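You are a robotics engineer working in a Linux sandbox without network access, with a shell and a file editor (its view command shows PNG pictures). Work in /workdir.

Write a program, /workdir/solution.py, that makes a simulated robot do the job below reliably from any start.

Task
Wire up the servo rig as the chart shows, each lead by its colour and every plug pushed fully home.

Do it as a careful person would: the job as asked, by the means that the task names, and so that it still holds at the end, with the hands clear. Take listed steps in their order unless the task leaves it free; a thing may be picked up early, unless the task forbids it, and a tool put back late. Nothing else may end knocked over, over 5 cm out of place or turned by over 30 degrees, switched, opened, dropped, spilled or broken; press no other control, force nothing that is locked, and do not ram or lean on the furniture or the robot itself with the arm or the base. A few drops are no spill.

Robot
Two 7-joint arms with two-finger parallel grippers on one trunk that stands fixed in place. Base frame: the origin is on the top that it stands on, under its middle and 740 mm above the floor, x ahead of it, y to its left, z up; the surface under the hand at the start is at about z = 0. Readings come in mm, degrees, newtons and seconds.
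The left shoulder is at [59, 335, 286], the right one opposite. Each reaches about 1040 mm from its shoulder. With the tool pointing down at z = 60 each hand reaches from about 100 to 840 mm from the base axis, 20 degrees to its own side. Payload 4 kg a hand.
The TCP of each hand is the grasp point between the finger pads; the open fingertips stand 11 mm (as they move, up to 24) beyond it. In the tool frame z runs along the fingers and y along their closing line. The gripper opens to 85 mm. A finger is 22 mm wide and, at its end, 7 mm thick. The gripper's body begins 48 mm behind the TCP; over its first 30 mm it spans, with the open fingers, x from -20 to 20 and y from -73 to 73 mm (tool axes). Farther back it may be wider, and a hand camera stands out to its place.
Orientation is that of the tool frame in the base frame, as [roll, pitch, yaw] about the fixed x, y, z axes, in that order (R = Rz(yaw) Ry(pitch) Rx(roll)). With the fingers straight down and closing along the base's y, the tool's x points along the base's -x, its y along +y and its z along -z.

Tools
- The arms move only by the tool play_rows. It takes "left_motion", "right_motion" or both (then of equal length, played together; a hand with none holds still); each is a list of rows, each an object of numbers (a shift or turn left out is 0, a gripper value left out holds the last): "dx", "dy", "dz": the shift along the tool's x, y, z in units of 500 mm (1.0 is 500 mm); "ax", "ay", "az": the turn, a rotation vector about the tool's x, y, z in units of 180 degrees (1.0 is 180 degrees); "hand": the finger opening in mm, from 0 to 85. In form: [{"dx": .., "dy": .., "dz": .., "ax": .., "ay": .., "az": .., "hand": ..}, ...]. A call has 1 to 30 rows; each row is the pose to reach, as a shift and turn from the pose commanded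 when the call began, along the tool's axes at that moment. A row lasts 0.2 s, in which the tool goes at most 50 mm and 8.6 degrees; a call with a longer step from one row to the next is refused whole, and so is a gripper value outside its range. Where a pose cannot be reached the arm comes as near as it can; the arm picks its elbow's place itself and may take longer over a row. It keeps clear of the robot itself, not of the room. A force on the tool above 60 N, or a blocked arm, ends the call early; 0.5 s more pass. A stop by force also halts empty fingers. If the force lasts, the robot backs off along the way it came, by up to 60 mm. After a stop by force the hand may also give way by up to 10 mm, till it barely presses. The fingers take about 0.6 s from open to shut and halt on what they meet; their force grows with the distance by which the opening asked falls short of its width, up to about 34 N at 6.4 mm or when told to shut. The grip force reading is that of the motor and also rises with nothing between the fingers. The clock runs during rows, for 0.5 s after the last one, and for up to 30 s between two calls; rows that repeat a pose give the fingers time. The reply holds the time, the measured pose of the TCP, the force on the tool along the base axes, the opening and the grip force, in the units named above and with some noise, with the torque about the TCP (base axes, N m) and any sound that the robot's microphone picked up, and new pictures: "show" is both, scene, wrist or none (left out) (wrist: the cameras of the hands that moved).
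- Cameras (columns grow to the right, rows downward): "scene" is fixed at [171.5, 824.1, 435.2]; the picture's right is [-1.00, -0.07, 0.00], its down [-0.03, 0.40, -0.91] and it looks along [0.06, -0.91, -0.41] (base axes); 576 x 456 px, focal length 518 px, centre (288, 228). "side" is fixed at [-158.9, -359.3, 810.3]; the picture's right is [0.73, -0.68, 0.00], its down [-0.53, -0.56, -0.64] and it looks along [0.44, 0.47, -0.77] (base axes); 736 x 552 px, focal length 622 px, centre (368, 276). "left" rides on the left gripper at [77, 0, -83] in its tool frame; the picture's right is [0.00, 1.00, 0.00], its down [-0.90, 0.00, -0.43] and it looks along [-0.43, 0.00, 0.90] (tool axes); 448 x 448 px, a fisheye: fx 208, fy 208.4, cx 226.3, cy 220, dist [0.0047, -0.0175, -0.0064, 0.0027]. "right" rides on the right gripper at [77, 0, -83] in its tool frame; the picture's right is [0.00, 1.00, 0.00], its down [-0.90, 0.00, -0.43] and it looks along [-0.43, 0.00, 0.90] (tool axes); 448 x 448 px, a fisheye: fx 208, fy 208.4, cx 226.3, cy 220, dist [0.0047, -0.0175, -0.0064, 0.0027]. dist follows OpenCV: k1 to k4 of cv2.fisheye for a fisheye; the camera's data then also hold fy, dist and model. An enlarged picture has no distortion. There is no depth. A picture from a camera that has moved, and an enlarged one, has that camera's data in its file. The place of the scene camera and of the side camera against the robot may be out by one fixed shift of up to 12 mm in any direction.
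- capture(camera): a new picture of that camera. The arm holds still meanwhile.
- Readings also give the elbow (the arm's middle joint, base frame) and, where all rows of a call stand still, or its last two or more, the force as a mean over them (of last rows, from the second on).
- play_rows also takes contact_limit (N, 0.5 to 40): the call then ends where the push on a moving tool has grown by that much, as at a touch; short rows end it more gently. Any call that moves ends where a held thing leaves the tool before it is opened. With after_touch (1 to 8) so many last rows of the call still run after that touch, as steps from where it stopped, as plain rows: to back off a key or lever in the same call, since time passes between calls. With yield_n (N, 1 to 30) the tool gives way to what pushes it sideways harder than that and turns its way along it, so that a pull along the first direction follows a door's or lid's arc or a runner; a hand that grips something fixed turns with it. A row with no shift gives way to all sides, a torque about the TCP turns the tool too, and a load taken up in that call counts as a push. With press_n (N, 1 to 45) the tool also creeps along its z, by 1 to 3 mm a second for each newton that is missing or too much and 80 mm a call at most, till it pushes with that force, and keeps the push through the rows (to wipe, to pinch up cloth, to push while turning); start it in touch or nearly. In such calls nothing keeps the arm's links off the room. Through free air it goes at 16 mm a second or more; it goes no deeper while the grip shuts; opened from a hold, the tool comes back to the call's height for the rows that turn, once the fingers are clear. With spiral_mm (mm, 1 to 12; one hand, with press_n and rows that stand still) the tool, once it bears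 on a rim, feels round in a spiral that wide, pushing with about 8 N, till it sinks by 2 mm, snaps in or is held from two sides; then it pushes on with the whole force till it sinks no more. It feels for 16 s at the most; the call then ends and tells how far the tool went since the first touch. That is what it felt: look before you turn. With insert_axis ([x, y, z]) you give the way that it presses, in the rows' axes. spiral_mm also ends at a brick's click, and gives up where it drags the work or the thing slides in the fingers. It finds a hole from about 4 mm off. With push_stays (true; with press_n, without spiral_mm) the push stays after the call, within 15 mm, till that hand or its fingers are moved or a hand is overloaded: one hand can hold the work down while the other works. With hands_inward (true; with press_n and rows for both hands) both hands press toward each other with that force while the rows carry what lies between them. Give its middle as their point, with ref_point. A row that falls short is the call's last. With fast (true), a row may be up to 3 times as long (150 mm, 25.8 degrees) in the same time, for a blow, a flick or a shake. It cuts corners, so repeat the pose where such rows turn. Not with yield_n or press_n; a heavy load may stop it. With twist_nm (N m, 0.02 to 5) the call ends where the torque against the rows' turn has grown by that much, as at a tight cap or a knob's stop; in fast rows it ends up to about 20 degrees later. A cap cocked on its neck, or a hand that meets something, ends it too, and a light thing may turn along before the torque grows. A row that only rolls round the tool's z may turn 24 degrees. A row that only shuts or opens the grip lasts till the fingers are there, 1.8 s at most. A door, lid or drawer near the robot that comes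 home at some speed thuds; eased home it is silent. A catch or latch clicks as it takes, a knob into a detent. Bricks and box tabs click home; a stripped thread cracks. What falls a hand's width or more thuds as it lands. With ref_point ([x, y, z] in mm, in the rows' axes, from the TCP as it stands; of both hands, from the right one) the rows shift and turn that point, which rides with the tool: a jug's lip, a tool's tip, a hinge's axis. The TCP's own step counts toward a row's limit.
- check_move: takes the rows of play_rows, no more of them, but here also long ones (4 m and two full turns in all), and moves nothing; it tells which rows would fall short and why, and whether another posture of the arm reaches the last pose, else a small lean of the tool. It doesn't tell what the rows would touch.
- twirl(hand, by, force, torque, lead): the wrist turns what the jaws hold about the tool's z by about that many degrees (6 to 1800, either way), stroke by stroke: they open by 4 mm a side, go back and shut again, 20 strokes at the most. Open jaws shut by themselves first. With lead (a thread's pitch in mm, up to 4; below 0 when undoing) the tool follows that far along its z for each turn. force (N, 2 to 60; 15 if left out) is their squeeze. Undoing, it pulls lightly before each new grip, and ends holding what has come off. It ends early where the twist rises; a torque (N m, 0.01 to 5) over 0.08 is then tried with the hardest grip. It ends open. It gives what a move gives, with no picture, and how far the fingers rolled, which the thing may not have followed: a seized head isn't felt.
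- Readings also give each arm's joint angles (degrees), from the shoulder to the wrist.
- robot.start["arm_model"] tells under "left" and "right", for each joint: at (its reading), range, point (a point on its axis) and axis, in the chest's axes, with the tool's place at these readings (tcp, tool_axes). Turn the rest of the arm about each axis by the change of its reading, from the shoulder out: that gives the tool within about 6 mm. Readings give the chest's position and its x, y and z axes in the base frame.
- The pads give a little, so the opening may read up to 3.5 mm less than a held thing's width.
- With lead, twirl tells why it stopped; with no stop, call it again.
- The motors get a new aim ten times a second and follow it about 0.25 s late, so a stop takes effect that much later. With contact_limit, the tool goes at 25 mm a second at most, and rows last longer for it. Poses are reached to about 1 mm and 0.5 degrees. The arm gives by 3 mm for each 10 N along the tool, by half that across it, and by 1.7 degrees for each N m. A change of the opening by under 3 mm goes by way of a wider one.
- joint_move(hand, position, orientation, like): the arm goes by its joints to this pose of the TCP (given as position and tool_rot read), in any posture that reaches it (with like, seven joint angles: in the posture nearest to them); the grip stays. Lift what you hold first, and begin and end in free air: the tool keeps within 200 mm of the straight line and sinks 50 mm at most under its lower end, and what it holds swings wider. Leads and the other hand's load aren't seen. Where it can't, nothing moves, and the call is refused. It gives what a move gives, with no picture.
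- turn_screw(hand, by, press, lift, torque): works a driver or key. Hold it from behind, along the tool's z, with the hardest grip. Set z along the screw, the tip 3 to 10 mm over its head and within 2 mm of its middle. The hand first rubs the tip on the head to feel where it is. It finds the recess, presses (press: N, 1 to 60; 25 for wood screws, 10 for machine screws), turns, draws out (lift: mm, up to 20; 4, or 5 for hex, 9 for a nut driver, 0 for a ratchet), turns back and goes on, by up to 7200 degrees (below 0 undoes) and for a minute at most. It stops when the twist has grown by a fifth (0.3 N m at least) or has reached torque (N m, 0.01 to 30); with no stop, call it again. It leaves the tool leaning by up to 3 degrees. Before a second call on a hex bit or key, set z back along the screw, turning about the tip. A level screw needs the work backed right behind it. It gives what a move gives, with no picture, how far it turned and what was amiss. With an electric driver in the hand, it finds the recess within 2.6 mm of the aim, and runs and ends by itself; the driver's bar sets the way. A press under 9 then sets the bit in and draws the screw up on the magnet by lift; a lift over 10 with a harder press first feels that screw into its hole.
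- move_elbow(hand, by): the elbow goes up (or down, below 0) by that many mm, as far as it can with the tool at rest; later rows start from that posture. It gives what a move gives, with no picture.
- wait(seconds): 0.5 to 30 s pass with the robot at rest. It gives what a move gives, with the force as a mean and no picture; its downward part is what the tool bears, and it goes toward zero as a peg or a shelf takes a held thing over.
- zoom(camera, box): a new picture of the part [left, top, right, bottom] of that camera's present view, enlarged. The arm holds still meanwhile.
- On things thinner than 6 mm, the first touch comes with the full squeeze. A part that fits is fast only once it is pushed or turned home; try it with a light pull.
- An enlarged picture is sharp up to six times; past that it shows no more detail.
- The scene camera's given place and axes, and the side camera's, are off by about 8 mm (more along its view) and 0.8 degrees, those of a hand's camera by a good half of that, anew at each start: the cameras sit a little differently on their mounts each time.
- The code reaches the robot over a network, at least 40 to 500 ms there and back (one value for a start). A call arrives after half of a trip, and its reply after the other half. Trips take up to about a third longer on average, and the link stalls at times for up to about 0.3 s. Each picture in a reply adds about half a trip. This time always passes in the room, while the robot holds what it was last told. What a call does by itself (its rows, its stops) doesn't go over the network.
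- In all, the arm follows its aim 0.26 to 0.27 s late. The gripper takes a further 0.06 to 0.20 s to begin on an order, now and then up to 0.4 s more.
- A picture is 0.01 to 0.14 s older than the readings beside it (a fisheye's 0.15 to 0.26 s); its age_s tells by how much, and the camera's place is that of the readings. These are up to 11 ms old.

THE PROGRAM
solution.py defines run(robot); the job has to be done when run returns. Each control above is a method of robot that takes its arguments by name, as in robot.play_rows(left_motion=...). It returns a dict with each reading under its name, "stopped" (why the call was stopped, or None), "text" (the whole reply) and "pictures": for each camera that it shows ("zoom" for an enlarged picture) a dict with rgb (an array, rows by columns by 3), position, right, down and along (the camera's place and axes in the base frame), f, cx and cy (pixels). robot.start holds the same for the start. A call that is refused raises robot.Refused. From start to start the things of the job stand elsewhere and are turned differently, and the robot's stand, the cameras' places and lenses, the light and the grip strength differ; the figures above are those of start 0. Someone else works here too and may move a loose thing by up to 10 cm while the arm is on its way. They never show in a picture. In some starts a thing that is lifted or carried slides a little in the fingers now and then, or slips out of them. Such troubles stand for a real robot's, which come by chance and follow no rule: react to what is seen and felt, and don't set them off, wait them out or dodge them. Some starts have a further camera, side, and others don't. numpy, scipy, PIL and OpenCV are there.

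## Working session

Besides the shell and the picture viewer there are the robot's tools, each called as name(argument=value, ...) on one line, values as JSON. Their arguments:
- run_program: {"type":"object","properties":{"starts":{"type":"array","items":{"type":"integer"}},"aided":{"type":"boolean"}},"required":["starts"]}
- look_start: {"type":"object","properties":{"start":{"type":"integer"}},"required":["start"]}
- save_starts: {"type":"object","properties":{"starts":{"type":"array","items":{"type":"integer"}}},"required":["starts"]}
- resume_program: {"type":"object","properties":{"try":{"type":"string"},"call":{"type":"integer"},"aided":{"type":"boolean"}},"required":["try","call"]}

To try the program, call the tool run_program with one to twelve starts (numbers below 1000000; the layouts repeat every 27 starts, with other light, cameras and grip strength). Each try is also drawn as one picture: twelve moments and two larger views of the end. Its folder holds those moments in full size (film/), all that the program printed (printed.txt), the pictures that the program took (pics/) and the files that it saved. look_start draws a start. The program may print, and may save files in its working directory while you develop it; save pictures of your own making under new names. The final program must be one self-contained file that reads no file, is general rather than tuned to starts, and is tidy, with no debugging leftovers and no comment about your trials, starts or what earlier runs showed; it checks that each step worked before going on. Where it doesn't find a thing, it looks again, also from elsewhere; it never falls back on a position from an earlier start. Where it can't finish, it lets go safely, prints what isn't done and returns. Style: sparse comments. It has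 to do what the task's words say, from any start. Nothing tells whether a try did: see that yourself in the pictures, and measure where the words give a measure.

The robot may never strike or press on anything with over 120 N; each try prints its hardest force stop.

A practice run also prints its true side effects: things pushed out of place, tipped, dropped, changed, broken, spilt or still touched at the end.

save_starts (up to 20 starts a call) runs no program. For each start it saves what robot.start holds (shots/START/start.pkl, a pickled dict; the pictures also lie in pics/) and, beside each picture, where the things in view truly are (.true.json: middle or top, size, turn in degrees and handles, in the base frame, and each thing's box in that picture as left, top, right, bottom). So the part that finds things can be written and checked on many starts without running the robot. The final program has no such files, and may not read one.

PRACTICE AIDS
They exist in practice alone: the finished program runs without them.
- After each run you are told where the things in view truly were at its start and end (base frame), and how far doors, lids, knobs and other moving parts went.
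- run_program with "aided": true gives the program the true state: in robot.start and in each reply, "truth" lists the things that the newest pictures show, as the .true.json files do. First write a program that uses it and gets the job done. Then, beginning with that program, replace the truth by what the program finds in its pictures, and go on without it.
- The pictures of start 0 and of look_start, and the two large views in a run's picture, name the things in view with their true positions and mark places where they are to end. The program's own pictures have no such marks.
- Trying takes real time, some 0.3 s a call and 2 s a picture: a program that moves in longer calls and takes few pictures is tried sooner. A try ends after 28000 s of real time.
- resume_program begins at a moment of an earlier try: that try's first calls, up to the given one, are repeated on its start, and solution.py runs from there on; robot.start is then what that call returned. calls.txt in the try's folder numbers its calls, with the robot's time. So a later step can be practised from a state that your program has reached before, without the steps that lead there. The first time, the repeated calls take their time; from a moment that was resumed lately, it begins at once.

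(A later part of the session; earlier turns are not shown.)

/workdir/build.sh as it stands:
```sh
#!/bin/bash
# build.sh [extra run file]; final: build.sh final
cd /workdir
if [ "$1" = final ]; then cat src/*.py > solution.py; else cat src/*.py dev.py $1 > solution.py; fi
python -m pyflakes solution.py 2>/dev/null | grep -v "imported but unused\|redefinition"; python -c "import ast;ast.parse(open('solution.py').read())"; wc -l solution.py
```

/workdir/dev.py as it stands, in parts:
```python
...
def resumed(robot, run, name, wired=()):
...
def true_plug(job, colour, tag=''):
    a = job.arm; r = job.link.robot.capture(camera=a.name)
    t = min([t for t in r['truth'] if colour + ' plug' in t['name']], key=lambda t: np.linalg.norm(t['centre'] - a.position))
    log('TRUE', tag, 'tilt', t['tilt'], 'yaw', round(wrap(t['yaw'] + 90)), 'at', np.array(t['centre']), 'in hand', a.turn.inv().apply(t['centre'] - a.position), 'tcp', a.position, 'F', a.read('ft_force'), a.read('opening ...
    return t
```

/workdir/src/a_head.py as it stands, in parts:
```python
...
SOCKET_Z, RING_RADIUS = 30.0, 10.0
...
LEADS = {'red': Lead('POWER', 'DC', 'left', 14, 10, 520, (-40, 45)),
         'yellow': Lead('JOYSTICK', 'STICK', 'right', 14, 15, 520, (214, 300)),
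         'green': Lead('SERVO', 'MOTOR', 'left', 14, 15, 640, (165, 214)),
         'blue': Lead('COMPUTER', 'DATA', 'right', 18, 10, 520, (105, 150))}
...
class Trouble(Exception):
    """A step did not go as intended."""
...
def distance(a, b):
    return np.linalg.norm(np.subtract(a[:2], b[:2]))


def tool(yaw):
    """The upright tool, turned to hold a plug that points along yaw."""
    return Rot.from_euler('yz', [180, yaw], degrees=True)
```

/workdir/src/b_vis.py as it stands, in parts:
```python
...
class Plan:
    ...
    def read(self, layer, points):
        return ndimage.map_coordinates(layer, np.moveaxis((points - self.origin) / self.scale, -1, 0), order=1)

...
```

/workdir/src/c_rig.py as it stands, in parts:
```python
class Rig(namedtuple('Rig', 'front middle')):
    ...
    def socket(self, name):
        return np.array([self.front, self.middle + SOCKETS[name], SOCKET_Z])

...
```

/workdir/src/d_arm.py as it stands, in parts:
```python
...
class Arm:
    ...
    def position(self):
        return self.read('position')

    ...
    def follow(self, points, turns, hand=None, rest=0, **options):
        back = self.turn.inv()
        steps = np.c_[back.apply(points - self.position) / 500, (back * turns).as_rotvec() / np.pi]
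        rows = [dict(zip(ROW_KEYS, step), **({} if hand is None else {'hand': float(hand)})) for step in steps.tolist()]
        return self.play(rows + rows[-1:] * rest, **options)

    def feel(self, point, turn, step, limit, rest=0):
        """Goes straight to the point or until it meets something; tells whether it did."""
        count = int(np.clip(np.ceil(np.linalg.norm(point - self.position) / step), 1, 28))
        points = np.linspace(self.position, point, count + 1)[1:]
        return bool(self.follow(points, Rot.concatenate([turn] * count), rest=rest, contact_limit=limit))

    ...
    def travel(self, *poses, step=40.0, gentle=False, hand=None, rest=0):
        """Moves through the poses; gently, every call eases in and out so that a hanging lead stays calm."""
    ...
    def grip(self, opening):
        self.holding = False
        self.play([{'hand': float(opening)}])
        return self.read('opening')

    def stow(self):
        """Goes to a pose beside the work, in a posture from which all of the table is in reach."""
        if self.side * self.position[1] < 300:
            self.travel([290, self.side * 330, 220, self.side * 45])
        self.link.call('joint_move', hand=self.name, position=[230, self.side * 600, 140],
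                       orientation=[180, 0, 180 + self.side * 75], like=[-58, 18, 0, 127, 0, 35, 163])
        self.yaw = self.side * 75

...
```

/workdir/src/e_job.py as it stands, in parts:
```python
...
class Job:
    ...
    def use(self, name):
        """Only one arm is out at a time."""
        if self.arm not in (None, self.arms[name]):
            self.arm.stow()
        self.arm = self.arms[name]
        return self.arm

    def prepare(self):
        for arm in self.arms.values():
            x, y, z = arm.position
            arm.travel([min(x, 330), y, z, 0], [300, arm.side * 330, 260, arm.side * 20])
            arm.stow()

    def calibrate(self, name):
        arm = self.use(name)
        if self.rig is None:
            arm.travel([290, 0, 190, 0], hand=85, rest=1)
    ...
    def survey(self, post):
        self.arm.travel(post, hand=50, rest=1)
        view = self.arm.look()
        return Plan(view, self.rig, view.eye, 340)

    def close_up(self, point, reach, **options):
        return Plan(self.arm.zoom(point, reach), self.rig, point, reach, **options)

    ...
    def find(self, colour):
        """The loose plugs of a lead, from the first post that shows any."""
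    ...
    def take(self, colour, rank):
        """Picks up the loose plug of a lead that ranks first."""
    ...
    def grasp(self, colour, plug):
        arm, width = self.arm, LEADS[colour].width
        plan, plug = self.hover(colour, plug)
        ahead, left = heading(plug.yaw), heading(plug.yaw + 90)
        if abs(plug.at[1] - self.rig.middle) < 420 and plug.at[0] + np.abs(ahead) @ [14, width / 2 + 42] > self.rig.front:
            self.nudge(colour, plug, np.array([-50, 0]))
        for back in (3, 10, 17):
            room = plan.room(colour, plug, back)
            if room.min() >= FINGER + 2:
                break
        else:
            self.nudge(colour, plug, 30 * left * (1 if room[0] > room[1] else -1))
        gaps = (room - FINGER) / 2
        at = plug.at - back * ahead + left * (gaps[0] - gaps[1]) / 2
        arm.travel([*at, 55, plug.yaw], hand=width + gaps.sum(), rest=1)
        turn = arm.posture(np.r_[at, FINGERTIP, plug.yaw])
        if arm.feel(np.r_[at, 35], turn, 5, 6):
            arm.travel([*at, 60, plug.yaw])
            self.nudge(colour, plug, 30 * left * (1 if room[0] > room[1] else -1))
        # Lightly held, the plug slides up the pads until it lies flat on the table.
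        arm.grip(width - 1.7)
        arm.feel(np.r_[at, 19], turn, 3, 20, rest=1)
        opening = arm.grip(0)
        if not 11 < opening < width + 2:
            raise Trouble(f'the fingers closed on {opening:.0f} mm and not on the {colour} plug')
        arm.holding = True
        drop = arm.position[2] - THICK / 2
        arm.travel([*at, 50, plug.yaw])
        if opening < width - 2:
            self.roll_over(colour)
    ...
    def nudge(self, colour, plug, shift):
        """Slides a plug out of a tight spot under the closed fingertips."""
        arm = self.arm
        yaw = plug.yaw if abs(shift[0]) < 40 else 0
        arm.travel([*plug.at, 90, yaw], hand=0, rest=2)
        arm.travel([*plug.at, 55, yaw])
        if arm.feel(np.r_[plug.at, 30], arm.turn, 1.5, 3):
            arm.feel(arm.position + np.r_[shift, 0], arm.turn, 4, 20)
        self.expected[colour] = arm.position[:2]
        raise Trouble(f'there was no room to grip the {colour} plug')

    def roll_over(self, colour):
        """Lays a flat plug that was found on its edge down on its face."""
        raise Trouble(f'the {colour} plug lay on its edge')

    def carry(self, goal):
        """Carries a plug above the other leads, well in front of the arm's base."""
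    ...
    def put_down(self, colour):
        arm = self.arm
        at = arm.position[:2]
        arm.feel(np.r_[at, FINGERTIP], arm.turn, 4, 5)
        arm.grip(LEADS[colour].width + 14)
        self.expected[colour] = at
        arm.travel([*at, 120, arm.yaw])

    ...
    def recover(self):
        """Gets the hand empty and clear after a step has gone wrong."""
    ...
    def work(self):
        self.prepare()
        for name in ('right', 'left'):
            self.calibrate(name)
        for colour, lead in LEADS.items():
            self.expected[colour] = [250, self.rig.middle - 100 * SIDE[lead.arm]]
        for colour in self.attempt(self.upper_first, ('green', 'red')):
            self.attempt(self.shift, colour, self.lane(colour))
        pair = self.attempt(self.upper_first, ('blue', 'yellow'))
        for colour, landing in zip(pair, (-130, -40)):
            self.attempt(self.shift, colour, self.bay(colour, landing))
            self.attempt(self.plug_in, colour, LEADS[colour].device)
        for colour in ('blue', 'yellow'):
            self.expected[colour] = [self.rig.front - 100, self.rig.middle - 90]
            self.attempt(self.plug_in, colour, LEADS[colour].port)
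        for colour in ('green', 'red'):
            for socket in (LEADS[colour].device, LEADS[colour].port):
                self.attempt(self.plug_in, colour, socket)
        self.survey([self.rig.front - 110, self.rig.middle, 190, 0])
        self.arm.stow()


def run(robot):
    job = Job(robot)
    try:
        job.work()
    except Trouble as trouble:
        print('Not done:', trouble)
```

```bash
cd /workdir; d=$(ls -d runs/* | tail -1); grep "TRUE\|name" $d/log.txt | cut -c1-250; cat $d/printed.txt
```

```text
TRUE start tilt 67 yaw 92 at [235. 878.  11.] in hand [  0.5  -2.2 108.2] tcp [233.7 878.3 119.2] F [-0.4  0.4 -0.9] 28.1 0.1
{'name': 'green plug', 'centre': [235.0, 878.0, 11.0], 'size': [14.0, 14.0, 51.0], 'yaw': 2.0, 'tilt': 67, 'foot_top_z': [-5.0, 27.0]}
TRUE plain down tilt 67 yaw 92 at [235. 878.  11.] in hand [-3.4 -3.3 24.4] tcp [232.  874.4  35.4] F [0.  0.  0.2] 28.1 0.0
TRUE light tilt 66 yaw 96 at [232. 878.  11.] in hand [-3.7  0.  24.9] tcp [232.3 874.4  35.9] F [ 0.4 -0.1  0.5] 14.0 5.9
TRUE pressed tilt 81 yaw 96 at [233. 876.   9.] in hand [-2.   0.4 15.2] tcp [233.6 874.   24.2] F [-0.6 -2.   9.9] 14.0 5.4
TRUE grip tilt 82 yaw 96 at [234. 876.   9.] in hand [-1.9 -0.4 15.2] tcp [233.8 874.   24.2] F [-0.9 -1.1 10.3] 14.0 32.8
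TRUE lifted tilt 81 yaw 96 at [234. 876.  28.] in hand [-2.1 -0.5 15.4] tcp [233.8 873.9  43.4] F [ 0.5  0.2 -1.7] 14.0 32.8
TRUE slow down tilt 67 yaw 92 at [231. 876.  11.] in hand [-2.2  2.6 24.9] tcp [233.8 874.1  35.9] F [0.1 0.5 0.5] 27.8 0.0
TRUE light tilt 67 yaw 96 at [234. 877.  12.] in hand [-3.1 -0.2 23.5] tcp [234.1 873.8  35.5] F [-0.2 -0.1  0.8] 14.0 5.8
TRUE pressed tilt 89 yaw 96 at [234. 875.   7.] in hand [-0.3  0.3 17.4] tcp [234.3 874.7  24.4] F [ 0.8 -3.   9.4] 14.0 6.1
TRUE grip tilt 89 yaw 96 at [234. 875.   7.] in hand [-0.2  0.1 17.4] tcp [234.1 874.8  24.4] F [ 0.2 -2.3  8.7] 14.0 33.0
TRUE lifted tilt 89 yaw 96 at [234. 874.  28.] in hand [-0.5 -0.5 16.7] tcp [233.6 873.5  44.7] F [ 0.4  0.4 -0.7] 14.0 33.2
TRUE light down tilt 68 yaw 96 at [232. 876.  11.] in hand [-2.5  1.1 23.4] tcp [233.3 873.8  34.4] F [-0.2  0.5 -1. ] 27.8 0.1
TRUE light tilt 68 yaw 96 at [233. 876.  11.] in hand [-2.4  0.1 23.7] tcp [233.3 873.8  34.7] F [ 0.2 -0.7  0.7] 14.0 3.1
TRUE pressed tilt 75 yaw 96 at [233. 876.  10.] in hand [-0.9  0.  14.2] tcp [233.1 875.1  24.2] F [-1.9 -2.4  9.5] 14.0 3.7
TRUE grip tilt 75 yaw 96 at [233. 876.  10.] in hand [-0.8 -0.1 14.2] tcp [233.  875.1  24.2] F [-2.1 -1.8 11.5] 14.0 31.0
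TRUE lifted tilt 75 yaw 96 at [233. 874.  29.] in hand [-1.3 -0.6 14.7] tcp [232.6 872.7  43.7] F [-0.3 -0.1 -0.3] 14.0 30.4
TRUE back down tilt 68 yaw 96 at [234. 877.  11.] in hand [-8.3 -0.9 22.5] tcp [234.  868.7  33.5] F [ 0.5 -0.3  0. ] 28.0 0.2
TRUE light tilt 69 yaw 96 at [233. 876.  11.] in hand [-7.4  0.1 22.7] tcp [233.9 868.7  33.7] F [ 0.4 -0.2  0.4] 14.0 5.8
TRUE pressed tilt 86 yaw 96 at [234. 875.   8.] in hand [-5.5  0.1 16.2] tcp [234.6 869.4  24.2] F [-0.8 -0.8  8.6] 14.0 5.8
TRUE grip tilt 86 yaw 96 at [234. 875.   8.] in hand [-5.4  0.1 16.2] tcp [234.6 869.5  24.2] F [-1.  -1.5  8.2] 14.0 31.9
TRUE lifted tilt 86 yaw 96 at [233. 874.  28.] in hand [-5.6  0.1 16.6] tcp [233.7 868.5  44.6] F [-0.2 -0.6  0.4] 14.0 32.2
TRUE pitch down tilt 68 yaw 96 at [233. 876.  11.] in hand [-7.1 -0.4 22.7] tcp [232.9 873.8  34.7] F [ 0.2 -0.6 -0.4] 28.2 0.1
TRUE light tilt 69 yaw 96 at [233. 876.  11.] in hand [-7.  -0.4 22.9] tcp [232.9 873.9  34.9] F [ 0.9 -0.1  0.1] 14.0 6.0
TRUE pressed tilt 90 yaw 96 at [234. 878.   7.] in hand [-4.5  0.  17.1] tcp [234.4 873.5  24.1] F [ 1.1 -2.4  7. ] 14.0 6.2
TRUE grip tilt 90 yaw 96 at [234. 878.   7.] in hand [-4.5 -0.3 17.1] tcp [234.1 873.5  24.1] F [ 0.2 -1.9  7. ] 14.0 32.5
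TRUE lifted tilt 90 yaw 96 at [233. 879.  28.] in hand [-4.9 -0.7 17.3] tcp [232.8 874.   45.3] F [-0.4  0.4 -1.3] 14.0 32.7
```

```bash
cd /workdir && python - <<'E'
s=open('src/e_job.py').read()
s=s.replace('''        arm.grip(width - 1.7)
        arm.feel(np.r_[at, 19], turn, 3, 20, rest=1)''','''        arm.grip(width - 2)
        arm.feel(np.r_[at, 18.5], turn, 0.8, 25, rest=1)''').replace("for back in (3, 10, 17):","for back in (4, 10, 17):")
s=s.replace('''        raise Trouble(f'the {colour} plug lay on its edge')
''','''        arm = self.arm
        spot = np.array([self.rig.front - 120, self.rig.middle - 150, 70])
        self.carry([*spot, 0])
        turns = Rot.from_euler('x', np.linspace(0, -ROLL, 11)[1:, None], degrees=True) * tool(0)
        arm.follow(np.tile(spot, (10, 1)), turns)
        arm.feel(spot - [0, 0, 32], turns[-1], 4, 5)
        arm.grip(34)
        arm.feel(spot + [0, 40, 30], turns[-1], 5, 15)
        arm.travel([*spot[:2], 120, 0])
        self.expected[colour] = spot
        raise Trouble(f'the {colour} plug lay on its edge')
''')
open('src/e_job.py','w').write(s)
E
grep -n "^> plug_in blue COMPUTER" -B3 runs/018_start0/log.txt | cut -c1-100
cat > x.py <<'E'
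def run(robot):
    global ROLL
    job = resumed(robot, '018_start0', 'right'); arm = job.arm; T = lambda tag: true_plug(job, 'blue', tag)
    job.expected['blue'] = [300, -200]; hole = job.rig.socket('COMPUTER'); rank = lambda p: distance(p.at, hole)
    def tr(f, *a):
        try: return f(*a)
        except Trouble: job.recover()
    T('start')
    plug = min(job.find('blue'), key=rank)
    tr(job.nudge, 'blue', plug, np.array([-50, 0])); T('nudged back')
    plug = min(job.find('blue'), key=rank)
    tr(job.nudge, 'blue', plug, np.array([0, 30])); T('nudged sideways')
    ROLL = 68
    job.take('blue', rank); tr(job.roll_over, 'blue'); T('rolled')
    ROLL = 56
    rank = lambda p: distance(p.at, [275, -110])
    tr(job.take, 'blue', rank); T('rolled again')
    if arm.holding: job.recover()
    hold = job.take('blue', rank); T('held'); job.carry([300, -275, 45, 0]); job.put_down('blue'); T('put')
    tr(job.plug_in, 'blue', 'COMPUTER'); T('end')
E
./build.sh x.py
```

```text
152-  #95 215s r 6 [ 326.9 -274.3   24.3] [ 180.   -0. -180.] F [ 1. -0.  1.] o 18.1 32.0 J [  8  32
153-  #96 216s r 1 [ 326.6 -274.3   24.3] [ 180.    0. -180.] F [ 0.  0. -1.] o 32.0 0.0 J [  8  32 
154-  #97 218s r 3 [ 326.2 -273.1  120. ] [-180.    0. -180.] F [ 0.  0. -0.] o 32.0 0.0 J [ -2  15 
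155:> plug_in blue COMPUTER
843 solution.py
```

resume_program(try="018_start0", call=97, aided=true)

```text
start 0: the program ran to its end; ended at 346 s after 97 calls; force stops 0; side effects: none; picture: runs/020_start0/film.png
truly, at the start (base frame, mm): red lead middle [257.0, -244.0, 3.0]; red plug middle [176.0, -120.0, 7.0], turned 20.0 degrees; red plug middle [216.0, -101.0, 7.0], turned 23.0 degrees; yellow lead middle [196.0, 208.0, 3.0]; yellow plug middle [186.0, 57.0, 7.0], turned -175.0 degrees; yellow plug middle [230.0, 61.0, 7.0], turned -175.0 degrees; green lead middle [248.0, -156.0, 4.0]; green plug middle [273.0, 24.0, 7.0], turned -17.0 degrees; green plug middle [315.0, 11.0, 7.0], turned -10.0 degrees; blue lead middle [329.0, 331.0, 3.0]; blue plug middle [273.0, 193.0, 7.0], turned 166.0 degrees; blue plug middle [316.0, 183.0, 7.0], turned 166.0 degrees; wiring chart middle [580.0, 98.0, 161.0], turned -88.0 degrees; purple t-shirt middle [567.0, 550.0, 345.0]
truly, at the end (base frame, mm): red lead middle [117.0, 811.0, 4.0]; red plug middle [10.0, 902.0, 11.0], turned 30.0 degrees; red plug middle [65.0, 961.0, 7.0], turned 27.0 degrees; yellow lead middle [196.0, 208.0, 3.0]; yellow plug middle [186.0, 57.0, 7.0], turned -175.0 degrees; yellow plug middle [230.0, 61.0, 7.0], turned -175.0 degrees; green lead middle [294.0, 743.0, 4.0]; green plug middle [235.0, 878.0, 11.0], turned 2.0 degrees; green plug middle [316.0, 950.0, 7.0], turned 5.0 degrees; blue lead middle [222.0, -259.0, 9.0]; blue plug middle [300.0, -167.0, 10.0], turned -22.0 degrees; blue plug middle [381.0, -275.0, 30.0], turned -90.0 degrees; purple t-shirt middle [567.0, 550.0, 345.0]; wiring chart middle [580.0, 98.0, 161.0], turned -88.0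 degrees
```

```bash
cd /workdir; d=$(ls -d runs/* | tail -1); grep "TRUE\|!!\|HEARD\|REFUSED" $d/log.txt | cut -c1-170; awk '/> nudge/{c=8} c-->0' $d/log.txt | grep "#" | cut -c1-150 | head -14;  awk '/> roll_over/{c=13} c-->0' $d/log.txt | grep "#" | cut -c1-170 | head -11; cat $d/printed.txt
```

```text
TRUE start tilt 74 yaw -11 at [ 329. -272.   11.] in hand [ -2.6   0.6 108.7] tcp [ 326.6 -273.   119.7] F [-0.1 -0.2 -1. ] 32.0 0.1
!! TROUBLE in nudge there was no room to grip the blue plug
TRUE nudged back tilt 73 yaw -22 at [ 322. -264.   11.] in hand [-40.1   9.2 118.9] tcp [ 281.3 -273.3  129.7] F [0.9 0.1 0.4] 30.0 0.0
!! TROUBLE in nudge there was no room to grip the blue plug
TRUE nudged sideways tilt 76 yaw -19 at [ 316. -269.   10.] in hand [ -4.5 -35.8 119.7] tcp [ 324.  -233.9  129.7] F [-0.1  0.2  1. ] 29.7 0.1
!! TROUBLE in roll_over the blue plug lay on its edge
TRUE rolled tilt 76 yaw 24 at [ 290. -160.   10.] in hand [-15.4 -50.3 120.9] tcp [ 274.4 -109.5  130.8] F [-0.7  0.8  0. ] 33.9 0.0
TRUE rolled again tilt 90 yaw -3 at [ 324. -110.   26.] in hand [-0.8  0.  17.5] tcp [ 323.3 -110.    43.5] F [ 0.6 -0.1  0.2] 18.2 33.4
TRUE held tilt 90 yaw -3 at [ 322. -111.   26.] in hand [-0.5 -0.4 17.3] tcp [ 321.6 -110.6   43.3] F [0.1 0.1 0.4] 18.2 33.1
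TRUE put tilt 90 yaw -14 at [ 302. -275.    7.] in hand [ -1.7  -0.1 113.4] tcp [ 299.9 -274.5  120.4] F [-0.7 -0.5  0.8] 32.1 0.1
  #87 344s r 15 [ 379.2 -275.2   47.4] [-180.   -0. -180.] F [-0.  2. -0.] o 18.1 32.7 J [-17  36 -37 127  45  30 126] HEARD snap STOP stopped in row 15 (right hand): the
TRUE end tilt 90 yaw 0 at [ 381. -275.   30.] in hand [-55.1  -0.1 110. ] tcp [ 325.1 -274.5  139.6] F [ 0.  -0.4 -1. ] 32.0 0.1
  #5 222s r 6 [ 333.1 -273.2   90.6] [ 180.    0. -180.] F [0. 0. 0.] o 0.0 27.7 J [ -1  20 -16 134  12  26 156]  
  #6 223s r 1 [ 332.1 -273.4   55.2] [-180.    0.  180.] F [0. 0. 0.] o 0.0 27.2 J [  3  26 -11 136  16  18 151]  
  #7 226s r 17 [ 331.3 -273.2   38. ] [-180.    0.  180.] F [ 1.  1. -0.] o 0.0 26.8 J [  6  30  -8 137  18  14 149]  STOP stopped in row 13 (right ha
  #8 232s r 13 [ 281.7 -273.4   38.6] [-180.   -0.  180.] F [-1. -0. -0.] o 0.0 27.6 J [-16  35 -41 145  72  24  90]  
  #9 233s r 1 [ 281.7 -273.5   38.5] [-180.   -0.  180.] F [ 0.  0. -0.] o 30.0 0.1 J [-16  35 -41 145  72  23  90]  
  #15 238s r 6 [ 325.2 -265.7   88.9] [180.   0. 158.] F [ 0.  0. -0.] o 0.0 24.6 J [-27  30 -53 134  44  35  97]  
  #16 239s r 1 [ 324.7 -263.9   54.9] [-180.   -0.  158.] F [ 0. -0.  1.] o 0.0 24.5 J [-19  34 -44 136  53  29  89]  
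  #17 243s r 17 [ 324.1 -263.9   37.9] [180.  -0. 158.] F [-1.  1.  2.] o 0.0 24.0 J [-15  36 -39 137  59  25  84]  STOP stopped in row 15 (right hand
  #18 245s r 8 [ 324.2 -233.9   38.6] [-180.   -0.  158.] F [0. 0. 0.] o 0.0 24.0 J [ -9  36 -39 136  58  26  79]  
  #19 246s r 1 [ 324.2 -233.9   38.6] [-180.   -0.  158.] F [ 1. -0.  0.] o 29.7 0.0 J [ -9  36 -39 136  58  26  79]  
  #33 265s r 9 [ 273.5 -108.9   70.2] [-180.    0. -180.] F [ 1. -0.  1.] o 18.0 32.8 J [  9  37 -52 129  51  38  82]  
  #34 267s r 10 [ 276.3 -110.    69.7] [-112.    0.  180.] F [ 0. -0. -0.] o 18.0 32.7 J [ 50  72 -30  81  37 108  83]  
  #35 269s r 8 [ 275.3 -109.7   38.6] [-112.    0.  180.] F [-0.  1. -0.] o 18.0 33.1 J [ 51  75 -30  80  38 106  82]  
  #36 270s r 1 [ 275.3 -109.8   38.6] [-112.    0.  180.] F [-1.  0.  0.] o 33.9 0.0 J [ 51  75 -30  80  38 106  82]  
  #37 274s r 15 [274.9 -69.6  99.7] [-112.    0. -180.] F [1. 0. 0.] o 33.9 0.0 J [ 58  69 -22  73  32 112  91]  
  #38 277s r 11 [ 274.7 -109.8  119.9] [ 180.   -0. -180.] F [0. 0. 0.] o 33.9 0.1 J [ 10  25 -46 126  28  40 105]  
  #39 278s r 1 [ 274.6 -109.7  119.6] [-180.   -0.  180.] F [-0. -0.  0.] o 33.9 0.0 J [ 10  25 -46 126  28  40 105]  
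  #40 278s r 1 [ 274.4 -109.5  130.8] [-180.    0.  180.] F [-1.  1.  0.] o 33.9 0.0 J [  9  23 -47 125  26  41 106]  
```

```bash
cd /workdir && python - <<'E'
s=open('src/e_job.py').read()
s=s.replace("0, -ROLL, 11","0, -65, 11")
s=s.replace('''        if arm.feel(np.r_[plug.at, 30], arm.turn, 1.5, 3):
            arm.feel(arm.position + np.r_[shift, 0], arm.turn, 4, 20)
''','''        if arm.feel(np.r_[plug.at, 30], arm.turn, 2, 3):
            way = arm.position + np.outer(np.clip(np.arange(-5, 15) / 14, 0, 1), [*shift, 0])
            arm.follow(way, Rot.concatenate([arm.turn] * len(way)), press_n=5)
        arm.travel([*arm.position[:2], 120, yaw])
''')
s=s.replace('''        self.survey([self.rig.front - 110, self.rig.middle, 190, 0])
        self.arm.stow()
''','''        self.survey([self.rig.front - 110, self.rig.middle, 190, 0])
        for colour in ('red', 'green', 'yellow', 'blue'):
            for socket in (LEADS[colour].device, LEADS[colour].port):
                self.seated(colour, socket)
        self.arm.stow()

    def seated(self, colour, socket):
        hole = self.rig.socket(socket)
        self.use(LEADS[colour].arm).travel([hole[0] - 30, hole[1], 140, 0], hand=50, rest=1)
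        self.close_up(hole - [20, 0, 0], 60, height=SOCKET_Z)
''')
open('src/e_job.py','w').write(s)
s=open('dev.py').read()
s+='''_grasp = Job.grasp
def _g(self, colour, plug):
    h = _grasp(self, colour, plug)
    if self.link.state.get('truth'):
        try: true_plug(self, colour, 'held')
        except ValueError: pass
    return h
Job.grasp = _g
'''
open('dev.py','w').write(s)
E
./build.sh
```

```text
841 solution.py
```

run_program(starts=[4,9,12,14,18,22,23,25,5,3,24,15], aided=true)

```text
start 4: the program ran to its end; ended at 556 s after 302 calls; force stops 0; side effects: none; picture: runs/021_start4/film.png
truly, at the start (base frame, mm): red lead middle [186.0, -169.0, 5.0]; red plug middle [169.0, -17.0, 7.0], turned 6.0 degrees; red plug middle [192.0, -27.0, 7.0], turned 0.0 degrees; yellow lead middle [276.0, 253.0, 3.0]; yellow plug middle [204.0, 120.0, 7.0], turned 160.0 degrees; yellow plug middle [245.0, 105.0, 7.0], turned 160.0 degrees; green lead middle [222.0, -158.0, 3.0]; green plug middle [285.0, 12.0, 7.0], turned -24.0 degrees; green plug middle [324.0, -9.0, 7.0], turned -28.0 degrees; blue lead middle [419.0, 315.0, 25.0]; blue plug middle [353.0, 188.0, 7.0], turned 162.0 degrees; blue plug middle [395.0, 175.0, 7.0], turned 162.0 degrees; wiring chart middle [625.0, -10.0, 161.0], turned -91.0 degrees; purple t-shirt middle [617.0, 550.0, 345.0]; light switch rocker middle [734.0, -450.0, 403.0], turned to 7.0 degrees (shut -7.0, open 7.0)
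truly, at the end (base frame, mm): red lead middle [109.0, 828.0, 4.0]; red plug middle [8.0, 902.0, 11.0], turned 22.0 degrees; red plug middle [59.0, 993.0, 7.0], turned 23.0 degrees; yellow lead middle [275.0, -97.0, 6.0]; yellow plug middle [433.0, -160.0, 30.0], turned -90.0 degrees; yellow plug middle [401.0, 5.0, 7.0], turned -81.0 degrees; green lead middle [293.0, 749.0, 4.0]; green plug middle [235.0, 876.0, 11.0], turned 0.0 degrees; green plug middle [325.0, 960.0, 7.0], turned 4.0 degrees; blue lead middle [245.0, -215.0, 6.0]; blue plug middle [431.0, -275.0, 30.0], turned -90.0 degrees; blue plug middle [331.0, -129.0, 9.0], turned -90.0 degrees; wiring chart middle [625.0, -10.0, 161.0], turned -91.0 degrees; purple t-shirt middle [617.0, 550.0, 345.0]
truly, parts that move: light switch rocker turns from -7 (shut) to 7 (open) degrees: 7 at the start, 7 to 7 on the way, 7 at the end
Not done: the blue plug lay on its edge

start 9: the program ran to its end; ended at 80 s after 43 calls; force stops 0; side effects: rig red a is still touched; picture: runs/021_start9/film.png
truly, at the start (base frame, mm): red lead middle [200.0, -307.0, 5.0]; red plug middle [188.0, -166.0, 7.0], turned -8.0 degrees; red plug middle [235.0, -158.0, 7.0], turned -15.0 degrees; yellow lead middle [179.0, 70.0, 3.0]; yellow plug middle [175.0, -81.0, 7.0], turned -173.0 degrees; yellow plug middle [218.0, -75.0, 7.0], turned -173.0 degrees; green lead middle [230.0, -274.0, 3.0]; green plug middle [333.0, -137.0, 7.0], turned -58.0 degrees; green plug middle [354.0, -140.0, 7.0], turned -33.0 degrees; blue lead middle [384.0, 99.0, 3.0]; blue plug middle [314.0, -32.0, 7.0], turned 160.0 degrees; blue plug middle [355.0, -47.0, 7.0], turned 160.0 degrees; wiring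 chart middle [630.0, -124.0, 161.0], turned -88.0 degrees; light switch rocker middle [734.0, -550.0, 403.0], turned to 7.0 degrees (shut -7.0, open 7.0); purple t-shirt middle [617.0, 450.0, 345.0]
truly, at the end (base frame, mm): red lead middle [186.0, -326.0, 70.0]; red plug middle [171.0, -274.0, 230.0], turned -9.0 degrees; red plug middle [236.0, -156.0, 7.0], turned -7.0 degrees; yellow lead middle [179.0, 70.0, 3.0]; yellow plug middle [175.0, -81.0, 7.0], turned -173.0 degrees; yellow plug middle [218.0, -75.0, 7.0], turned -173.0 degrees; green lead middle [226.0, -271.0, 9.0]; green plug middle [333.0, -137.0, 7.0], turned -58.0 degrees; green plug middle [354.0, -140.0, 7.0], turned -33.0 degrees; blue lead middle [384.0, 99.0, 3.0]; blue plug middle [314.0, -32.0, 7.0], turned 160.0 degrees; blue plug middle [355.0, -47.0, 7.0], turned 160.0 degrees
truly, parts that move: light switch rocker turns from -7 (shut) to 7 (open) degrees: 7 at the start, 7 to 7 on the way, 7 at the end
Not done: the left arm stopped short

start 12: the program ran to its end; ended at 654 s after 355 calls; force stops 0; side effects: none; picture: runs/021_start12/film.png
truly, at the start (base frame, mm): red lead middle [265.0, -351.0, 3.0]; red plug middle [241.0, -204.0, 7.0], turned 1.0 degrees; red plug middle [285.0, -204.0, 7.0], turned 1.0 degrees; yellow lead middle [275.0, 34.0, 3.0]; yellow plug middle [209.0, -94.0, 7.0], turned 149.0 degrees; yellow plug middle [246.0, -117.0, 7.0], turned 149.0 degrees; green lead middle [318.0, -275.0, 3.0]; green plug middle [309.0, -96.0, 7.0], turned -38.0 degrees; green plug middle [344.0, -123.0, 7.0], turned -38.0 degrees; blue lead middle [355.0, 168.0, 3.0]; blue plug middle [340.0, 21.0, 7.0], turned -177.0 degrees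; blue plug middle [383.0, 23.0, 7.0], turned -177.0 degrees; wiring chart middle [631.0, -61.0, 161.0], turned -91.0 degrees; light switch rocker middle [734.0, -550.0, 403.0], turned to 7.0 degrees (shut -7.0, open 7.0); purple t-shirt middle [618.0, 450.0, 345.0]
truly, at the end (base frame, mm): red lead middle [298.0, 101.0, 18.0]; red plug middle [431.0, 140.0, 30.0], turned -90.0 degrees; red plug middle [431.0, 30.0, 30.0], turned 90.0 degrees; yellow lead middle [297.0, -183.0, 11.0]; yellow plug middle [433.0, -260.0, 30.0], turned -90.0 degrees; yellow plug middle [433.0, -60.0, 30.0], turned -90.0 degrees; green lead middle [312.0, 81.0, 13.0]; green plug middle [433.0, 250.0, 30.0], turned -33.0 degrees; green plug middle [433.0, -105.0, 30.0], turned 90.0 degrees; blue lead middle [296.0, -270.0, 10.0]; blue plug middle [431.0, -375.0, 30.0], turned -90.0 degrees; blue plug middle [431.0, -150.0, 30.0], turned -90.0 degrees
truly, parts that move: light switch rocker turns from -7 (shut) to 7 (open) degrees: 7 at the start, 7 to 7 on the way, 7 at the end

start 14: the program ran to its end; ended at 601 s after 303 calls; force stops 0; side effects: none; picture: runs/021_start14/film.png
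truly, at the start (base frame, mm): red lead middle [126.0, -113.0, 3.0]; red plug middle [190.0, 21.0, 7.0], turned -34.0 degrees; red plug middle [227.0, -4.0, 7.0], turned -34.0 degrees; yellow lead middle [238.0, 330.0, 3.0]; yellow plug middle [158.0, 202.0, 7.0], turned 156.0 degrees; yellow plug middle [198.0, 185.0, 7.0], turned 156.0 degrees; green lead middle [257.0, -245.0, 3.0]; green plug middle [294.0, -68.0, 7.0], turned -19.0 degrees; green plug middle [336.0, -82.0, 7.0], turned -19.0 degrees; blue lead middle [242.0, 185.0, 7.0]; blue plug middle [281.0, 42.0, 7.0], turned -152.0 degrees; blue plug middle [320.0, 62.0, 7.0], turned -152.0 degrees; wiring chart middle [578.0, 46.0, 161.0], turned -90.0 degrees; purple t-shirt middle [568.0, 550.0, 345.0]; light switch rocker middle [684.0, -450.0, 403.0], turned to 7.0 degrees (shut -7.0, open 7.0)
truly, at the end (base frame, mm): red lead middle [248.0, 201.0, 18.0]; red plug middle [381.0, 240.0, 31.0], turned -90.0 degrees; red plug middle [381.0, 130.0, 30.0], turned 90.0 degrees; yellow lead middle [244.0, -69.0, 10.0]; yellow plug middle [383.0, -160.0, 30.0], turned -90.0 degrees; yellow plug middle [383.0, 40.0, 30.0], turned -90.0 degrees; green lead middle [258.0, 180.0, 11.0]; green plug middle [383.0, 350.0, 30.0], turned -90.0 degrees; green plug middle [383.0, -5.0, 30.0], turned 90.0 degrees; blue lead middle [245.0, -168.0, 9.0]; blue plug middle [381.0, -275.0, 30.0], turned -90.0 degrees; blue plug middle [381.0, -50.0, 30.0], turned -90.0 degrees; purple t-shirt middle [568.0, 550.0, 345.0]
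truly, parts that move: light switch rocker turns from -7 (shut) to 7 (open) degrees: 7 at the start, 7 to 7 on the way, 7 at the end

start 18: the program ran to its end; ended at 678 s after 352 calls; force stops 0; side effects: none; picture: runs/021_start18/film.png
truly, at the start (base frame, mm): red lead middle [223.0, -225.0, 3.0]; red plug middle [198.0, -79.0, 7.0], turned 1.0 degrees; red plug middle [242.0, -78.0, 7.0], turned 1.0 degrees; yellow lead middle [247.0, 142.0, 3.0]; yellow plug middle [181.0, 13.0, 7.0], turned 150.0 degrees; yellow plug middle [219.0, -9.0, 7.0], turned 150.0 degrees; green lead middle [332.0, -151.0, 3.0]; green plug middle [316.0, 29.0, 7.0], turned -2.0 degrees; green plug middle [360.0, 27.0, 7.0], turned -2.0 degrees; blue lead middle [391.0, 316.0, 3.0]; blue plug middle [322.0, 184.0, 7.0], turned 161.0 degrees; blue plug middle [364.0, 170.0, 7.0], turned 161.0 degrees; wiring chart middle [637.0, 25.0, 161.0], turned -90.0 degrees; purple t-shirt middle [618.0, 550.0, 345.0]
truly, at the end (base frame, mm): red lead middle [327.0, 193.0, 10.0]; red plug middle [431.0, 240.0, 30.0], turned -90.0 degrees; red plug middle [431.0, 130.0, 30.0], turned 180.0 degrees; yellow lead middle [297.0, -82.0, 10.0]; yellow plug middle [433.0, -160.0, 30.0], turned -90.0 degrees; yellow plug middle [433.0, 40.0, 30.0], turned -90.0 degrees; green lead middle [311.0, 177.0, 15.0]; green plug middle [433.0, 350.0, 30.0], turned 60.0 degrees; green plug middle [433.0, -5.0, 30.0], turned 90.0 degrees; blue lead middle [296.0, -172.0, 10.0]; blue plug middle [431.0, -275.0, 30.0], turned -90.0 degrees; blue plug middle [431.0, -50.0, 30.0], turned -90.0 degrees; purple t-shirt middle [618.0, 550.0, 345.0]

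start 22: the program ran to its end; ended at 563 s after 301 calls; force stops 0; side effects: none; picture: runs/021_start22/film.png
truly, at the start (base frame, mm): red lead middle [320.0, -268.0, 3.0]; red plug middle [299.0, -121.0, 7.0], turned -1.0 degrees; red plug middle [344.0, -122.0, 7.0], turned -2.0 degrees; yellow lead middle [195.0, 137.0, 3.0]; yellow plug middle [197.0, -14.0, 7.0], turned -171.0 degrees; yellow plug middle [240.0, -7.0, 7.0], turned -171.0 degrees; green lead middle [282.0, -179.0, 4.0]; green plug middle [300.0, -3.0, 7.0], turned -5.0 degrees; green plug middle [330.0, -4.0, 7.0], turned -9.0 degrees; blue lead middle [368.0, 249.0, 3.0]; blue plug middle [367.0, 101.0, 7.0], turned -172.0 degrees; blue plug middle [411.0, 107.0, 7.0], turned -172.0 degrees; wiring chart middle [642.0, 40.0, 161.0], turned -90.0 degrees; purple t-shirt middle [618.0, 550.0, 345.0]
truly, at the end (base frame, mm): red lead middle [298.0, 201.0, 19.0]; red plug middle [431.0, 240.0, 30.0], turned -90.0 degrees; red plug middle [431.0, 130.0, 30.0], turned 90.0 degrees; yellow lead middle [294.0, -72.0, 11.0]; yellow plug middle [433.0, -160.0, 30.0], turned -90.0 degrees; yellow plug middle [433.0, 40.0, 30.0], turned -90.0 degrees; green lead middle [308.0, 180.0, 11.0]; green plug middle [433.0, 350.0, 30.0], turned -90.0 degrees; green plug middle [433.0, -5.0, 30.0], turned 90.0 degrees; blue lead middle [296.0, -169.0, 10.0]; blue plug middle [431.0, -275.0, 30.0], turned -91.0 degrees; blue plug middle [431.0, -50.0, 30.0], turned -90.0 degrees

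start 23: the program ran to its end; ended at 700 s after 302 calls; force stops 0; side effects: none; picture: runs/021_start23/film.png
truly, at the start (base frame, mm): red lead middle [282.0, -160.0, 3.0]; red plug middle [237.0, -19.0, 7.0], turned 10.0 degrees; red plug middle [280.0, -11.0, 7.0], turned 10.0 degrees; yellow lead middle [316.0, 294.0, 3.0]; yellow plug middle [298.0, 144.0, 7.0], turned -178.0 degrees; yellow plug middle [342.0, 146.0, 7.0], turned -178.0 degrees; green lead middle [349.0, -321.0, 3.0]; green plug middle [325.0, -142.0, 7.0], turned 2.0 degrees; green plug middle [369.0, -142.0, 7.0], turned 0.0 degrees; blue lead middle [381.0, 152.0, 6.0]; blue plug middle [338.0, 11.0, 7.0], turned 175.0 degrees; blue plug middle [382.0, 7.0, 7.0], turned 175.0 degrees; wiring chart middle [636.0, -20.0, 161.0], turned -89.0 degrees; purple t-shirt middle [617.0, 500.0, 345.0]
truly, at the end (base frame, mm): red lead middle [298.0, 150.0, 19.0]; red plug middle [431.0, 190.0, 30.0], turned -90.0 degrees; red plug middle [431.0, 80.0, 30.0], turned 90.0 degrees; yellow lead middle [294.0, -122.0, 10.0]; yellow plug middle [433.0, -210.0, 30.0], turned -90.0 degrees; yellow plug middle [433.0, -10.0, 30.0], turned -90.0 degrees; green lead middle [307.0, 129.0, 11.0]; green plug middle [433.0, 300.0, 30.0], turned -90.0 degrees; green plug middle [433.0, -55.0, 30.0], turned 90.0 degrees; blue lead middle [295.0, -218.0, 10.0]; blue plug middle [431.0, -325.0, 30.0], turned -90.0 degrees; blue plug middle [431.0, -100.0, 30.0], turned -90.0 degrees; purple t-shirt middle [617.0, 500.0, 345.0]

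start 25: the program ran to its end; ended at 613 s after 320 calls; force stops 0; side effects: none; picture: runs/021_start25/film.png
truly, at the start (base frame, mm): red lead middle [343.0, -358.0, 3.0]; red plug middle [291.0, -219.0, 7.0], turned 12.0 degrees; red plug middle [334.0, -210.0, 7.0], turned 12.0 degrees; yellow lead middle [287.0, 30.0, 3.0]; yellow plug middle [202.0, -95.0, 7.0], turned 154.0 degrees; yellow plug middle [242.0, -114.0, 7.0], turned 154.0 degrees; green lead middle [358.0, -297.0, 4.0]; green plug middle [348.0, -121.0, 7.0], turned -4.0 degrees; green plug middle [391.0, -124.0, 7.0], turned -4.0 degrees; blue lead middle [300.0, 191.0, 3.0]; blue plug middle [357.0, 55.0, 7.0], turned -149.0 degrees; blue plug middle [395.0, 77.0, 7.0], turned -149.0 degrees; wiring chart middle [640.0, -38.0, 161.0], turned -90.0 degrees; purple t-shirt middle [618.0, 450.0, 345.0]
truly, at the end (base frame, mm): red lead middle [297.0, 99.0, 18.0]; red plug middle [431.0, 140.0, 30.0], turned -90.0 degrees; red plug middle [431.0, 30.0, 30.0], turned 90.0 degrees; yellow lead middle [294.0, -171.0, 11.0]; yellow plug middle [433.0, -260.0, 30.0], turned -90.0 degrees; yellow plug middle [433.0, -60.0, 30.0], turned -90.0 degrees; green lead middle [317.0, 84.0, 11.0]; green plug middle [433.0, 250.0, 30.0], turned -90.0 degrees; green plug middle [433.0, -105.0, 30.0], turned 90.0 degrees; blue lead middle [296.0, -271.0, 9.0]; blue plug middle [431.0, -375.0, 30.0], turned -90.0 degrees; blue plug middle [431.0, -150.0, 30.0], turned -90.0 degrees

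start 5: the program ran to its end; ended at 702 s after 352 calls; force stops 0; side effects: none; picture: runs/021_start5/film.png
truly, at the start (base frame, mm): red lead middle [249.0, -244.0, 4.0]; red plug middle [156.0, -135.0, 7.0], turned 24.0 degrees; red plug middle [190.0, -103.0, 7.0], turned 31.0 degrees; yellow lead middle [203.0, 302.0, 3.0]; yellow plug middle [164.0, 156.0, 7.0], turned 174.0 degrees; yellow plug middle [208.0, 151.0, 7.0], turned 174.0 degrees; green lead middle [222.0, -307.0, 3.0]; green plug middle [254.0, -136.0, 7.0], turned -27.0 degrees; green plug middle [311.0, -141.0, 7.0], turned -13.0 degrees; blue lead middle [282.0, 142.0, 3.0]; blue plug middle [278.0, -6.0, 7.0], turned -173.0 degrees; blue plug middle [321.0, -1.0, 7.0], turned -173.0 degrees; light switch rocker middle [684.0, -500.0, 403.0], turned to 7.0 degrees (shut -7.0, open 7.0); wiring chart middle [593.0, -10.0, 161.0], turned -90.0 degrees; purple t-shirt middle [567.0, 500.0, 345.0]
truly, at the end (base frame, mm): red lead middle [362.0, 188.0, 34.0]; red plug middle [381.0, 190.0, 30.0], turned -90.0 degrees; red plug middle [381.0, 80.0, 30.0], turned -90.0 degrees; yellow lead middle [244.0, -120.0, 10.0]; yellow plug middle [383.0, -210.0, 30.0], turned -90.0 degrees; yellow plug middle [383.0, -10.0, 30.0], turned -90.0 degrees; green lead middle [259.0, 131.0, 20.0]; green plug middle [383.0, 300.0, 30.0], turned 26.0 degrees; green plug middle [383.0, -55.0, 30.0], turned 90.0 degrees; blue lead middle [246.0, -218.0, 9.0]; blue plug middle [381.0, -325.0, 30.0], turned -90.0 degrees; blue plug middle [381.0, -100.0, 30.0], turned -90.0 degrees; purple t-shirt middle [567.0, 500.0, 345.0]
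truly, parts that move: light switch rocker turns from -7 (shut) to 7 (open) degrees: 7 at the start, 7 to 7 on the way, 7 at the end

start 3: the program ran to its end; ended at 676 s after 314 calls; force stops 0; side effects: none; picture: runs/021_start3/film.png
truly, at the start (base frame, mm): red lead middle [201.0, -184.0, 3.0]; red plug middle [185.0, -36.0, 7.0], turned -3.0 degrees; red plug middle [229.0, -38.0, 7.0], turned -3.0 degrees; yellow lead middle [240.0, 219.0, 4.0]; yellow plug middle [189.0, 74.0, 7.0], turned 177.0 degrees; yellow plug middle [241.0, 70.0, 7.0], turned 166.0 degrees; green lead middle [373.0, -238.0, 3.0]; green plug middle [372.0, -73.0, 7.0], turned 16.0 degrees; green plug middle [414.0, -61.0, 7.0], turned 16.0 degrees; blue lead middle [269.0, 136.0, 4.0]; blue plug middle [341.0, 6.0, 7.0], turned -143.0 degrees; blue plug middle [376.0, 33.0, 7.0], turned -144.0 degrees; wiring chart middle [642.0, 40.0, 161.0], turned -90.0 degrees; purple t-shirt middle [617.0, 550.0, 345.0]; light switch rocker middle [734.0, -450.0, 403.0], turned to 7.0 degrees (shut -7.0, open 7.0)
truly, at the end (base frame, mm): red lead middle [297.0, 199.0, 19.0]; red plug middle [431.0, 240.0, 30.0], turned -90.0 degrees; red plug middle [431.0, 130.0, 29.0], turned 90.0 degrees; yellow lead middle [294.0, -71.0, 10.0]; yellow plug middle [433.0, -160.0, 30.0], turned -90.0 degrees; yellow plug middle [433.0, 40.0, 30.0], turned -90.0 degrees; green lead middle [308.0, 182.0, 11.0]; green plug middle [433.0, 350.0, 30.0], turned -90.0 degrees; green plug middle [433.0, -5.0, 30.0], turned 89.0 degrees; blue lead middle [296.0, -171.0, 10.0]; blue plug middle [431.0, -275.0, 31.0], turned -90.0 degrees; blue plug middle [431.0, -50.0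, 30.0], turned -90.0 degrees
truly, parts that move: light switch rocker turns from -7 (shut) to 7 (open) degrees: 7 at the start, 7 to 7 on the way, 7 at the end

start 24: the program ran to its end; ended at 601 s after 302 calls; force stops 2, the hardest at 60 N; side effects: none; picture: runs/021_start24/film.png
truly, at the start (base frame, mm): red lead middle [314.0, -94.0, 3.0]; red plug middle [325.0, 44.0, 7.0], turned 4.0 degrees; red plug middle [369.0, 47.0, 7.0], turned 4.0 degrees; yellow lead middle [252.0, 382.0, 3.0]; yellow plug middle [257.0, 232.0, 7.0], turned -170.0 degrees; yellow plug middle [300.0, 239.0, 7.0], turned -170.0 degrees; green lead middle [371.0, -305.0, 2.0]; green plug middle [353.0, -147.0, 7.0], turned 29.0 degrees; green plug middle [392.0, -125.0, 7.0], turned 29.0 degrees; blue lead middle [386.0, 302.0, 3.0]; blue plug middle [371.0, 155.0, 7.0], turned -178.0 degrees; blue plug middle [415.0, 157.0, 7.0], turned -178.0 degrees; wiring chart middle [633.0, 71.0, 161.0], turned -88.0 degrees; purple t-shirt middle [618.0, 550.0, 345.0]; light switch rocker middle [734.0, -450.0, 403.0], turned to 7.0 degrees (shut -7.0, open 7.0)
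truly, at the end (base frame, mm): red lead middle [117.0, 813.0, 4.0]; red plug middle [9.0, 900.0, 10.0], turned 39.0 degrees; red plug middle [98.0, 981.0, 7.0], turned 31.0 degrees; yellow lead middle [295.0, -74.0, 10.0]; yellow plug middle [433.0, -160.0, 30.0], turned -90.0 degrees; yellow plug middle [433.0, 40.0, 30.0], turned -90.0 degrees; green lead middle [296.0, 661.0, 12.0]; green plug middle [364.0, 449.0, 10.0], turned -71.0 degrees; green plug middle [353.0, 929.0, 7.0], turned 173.0 degrees; blue lead middle [296.0, -171.0, 10.0]; blue plug middle [431.0, -275.0, 31.0], turned -90.0 degrees; blue plug middle [431.0, -50.0, 30.0], turned -90.0 degrees
truly, parts that move: light switch rocker turns from -7 (shut) to 7 (open) degrees: 7 at the start, 7 to 7 on the way, 7 at the end
Not done: there was no room to grip the green plug

start 15: the program ran to its end; ended at 631 s after 317 calls; force stops 0; side effects: none; picture: runs/021_start15/film.png
truly, at the start (base frame, mm): red lead middle [248.0, -244.0, 3.0]; red plug middle [214.0, -99.0, 7.0], turned 4.0 degrees; red plug middle [258.0, -96.0, 7.0], turned 4.0 degrees; yellow lead middle [218.0, 231.0, 3.0]; yellow plug middle [223.0, 80.0, 7.0], turned -170.0 degrees; yellow plug middle [266.0, 88.0, 7.0], turned -170.0 degrees; green lead middle [406.0, -370.0, 3.0]; green plug middle [349.0, -199.0, 7.0], turned 11.0 degrees; green plug middle [392.0, -190.0, 7.0], turned 11.0 degrees; blue lead middle [327.0, 239.0, 3.0]; blue plug middle [361.0, 94.0, 7.0], turned -158.0 degrees; blue plug middle [402.0, 110.0, 7.0], turned -158.0 degrees; wiring chart middle [627.0, -47.0, 161.0], turned -89.0 degrees; purple t-shirt middle [618.0, 450.0, 345.0]
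truly, at the end (base frame, mm): red lead middle [298.0, 100.0, 18.0]; red plug middle [431.0, 140.0, 30.0], turned -90.0 degrees; red plug middle [431.0, 30.0, 29.0], turned 90.0 degrees; yellow lead middle [293.0, -170.0, 11.0]; yellow plug middle [433.0, -260.0, 30.0], turned -90.0 degrees; yellow plug middle [433.0, -60.0, 30.0], turned -90.0 degrees; green lead middle [307.0, 77.0, 11.0]; green plug middle [433.0, 250.0, 30.0], turned -90.0 degrees; green plug middle [433.0, -105.0, 30.0], turned 90.0 degrees; blue lead middle [295.0, -270.0, 8.0]; blue plug middle [431.0, -375.0, 30.0], turned -90.0 degrees; blue plug middle [430.0, -150.0, 28.0], turned -89.0 degrees
```

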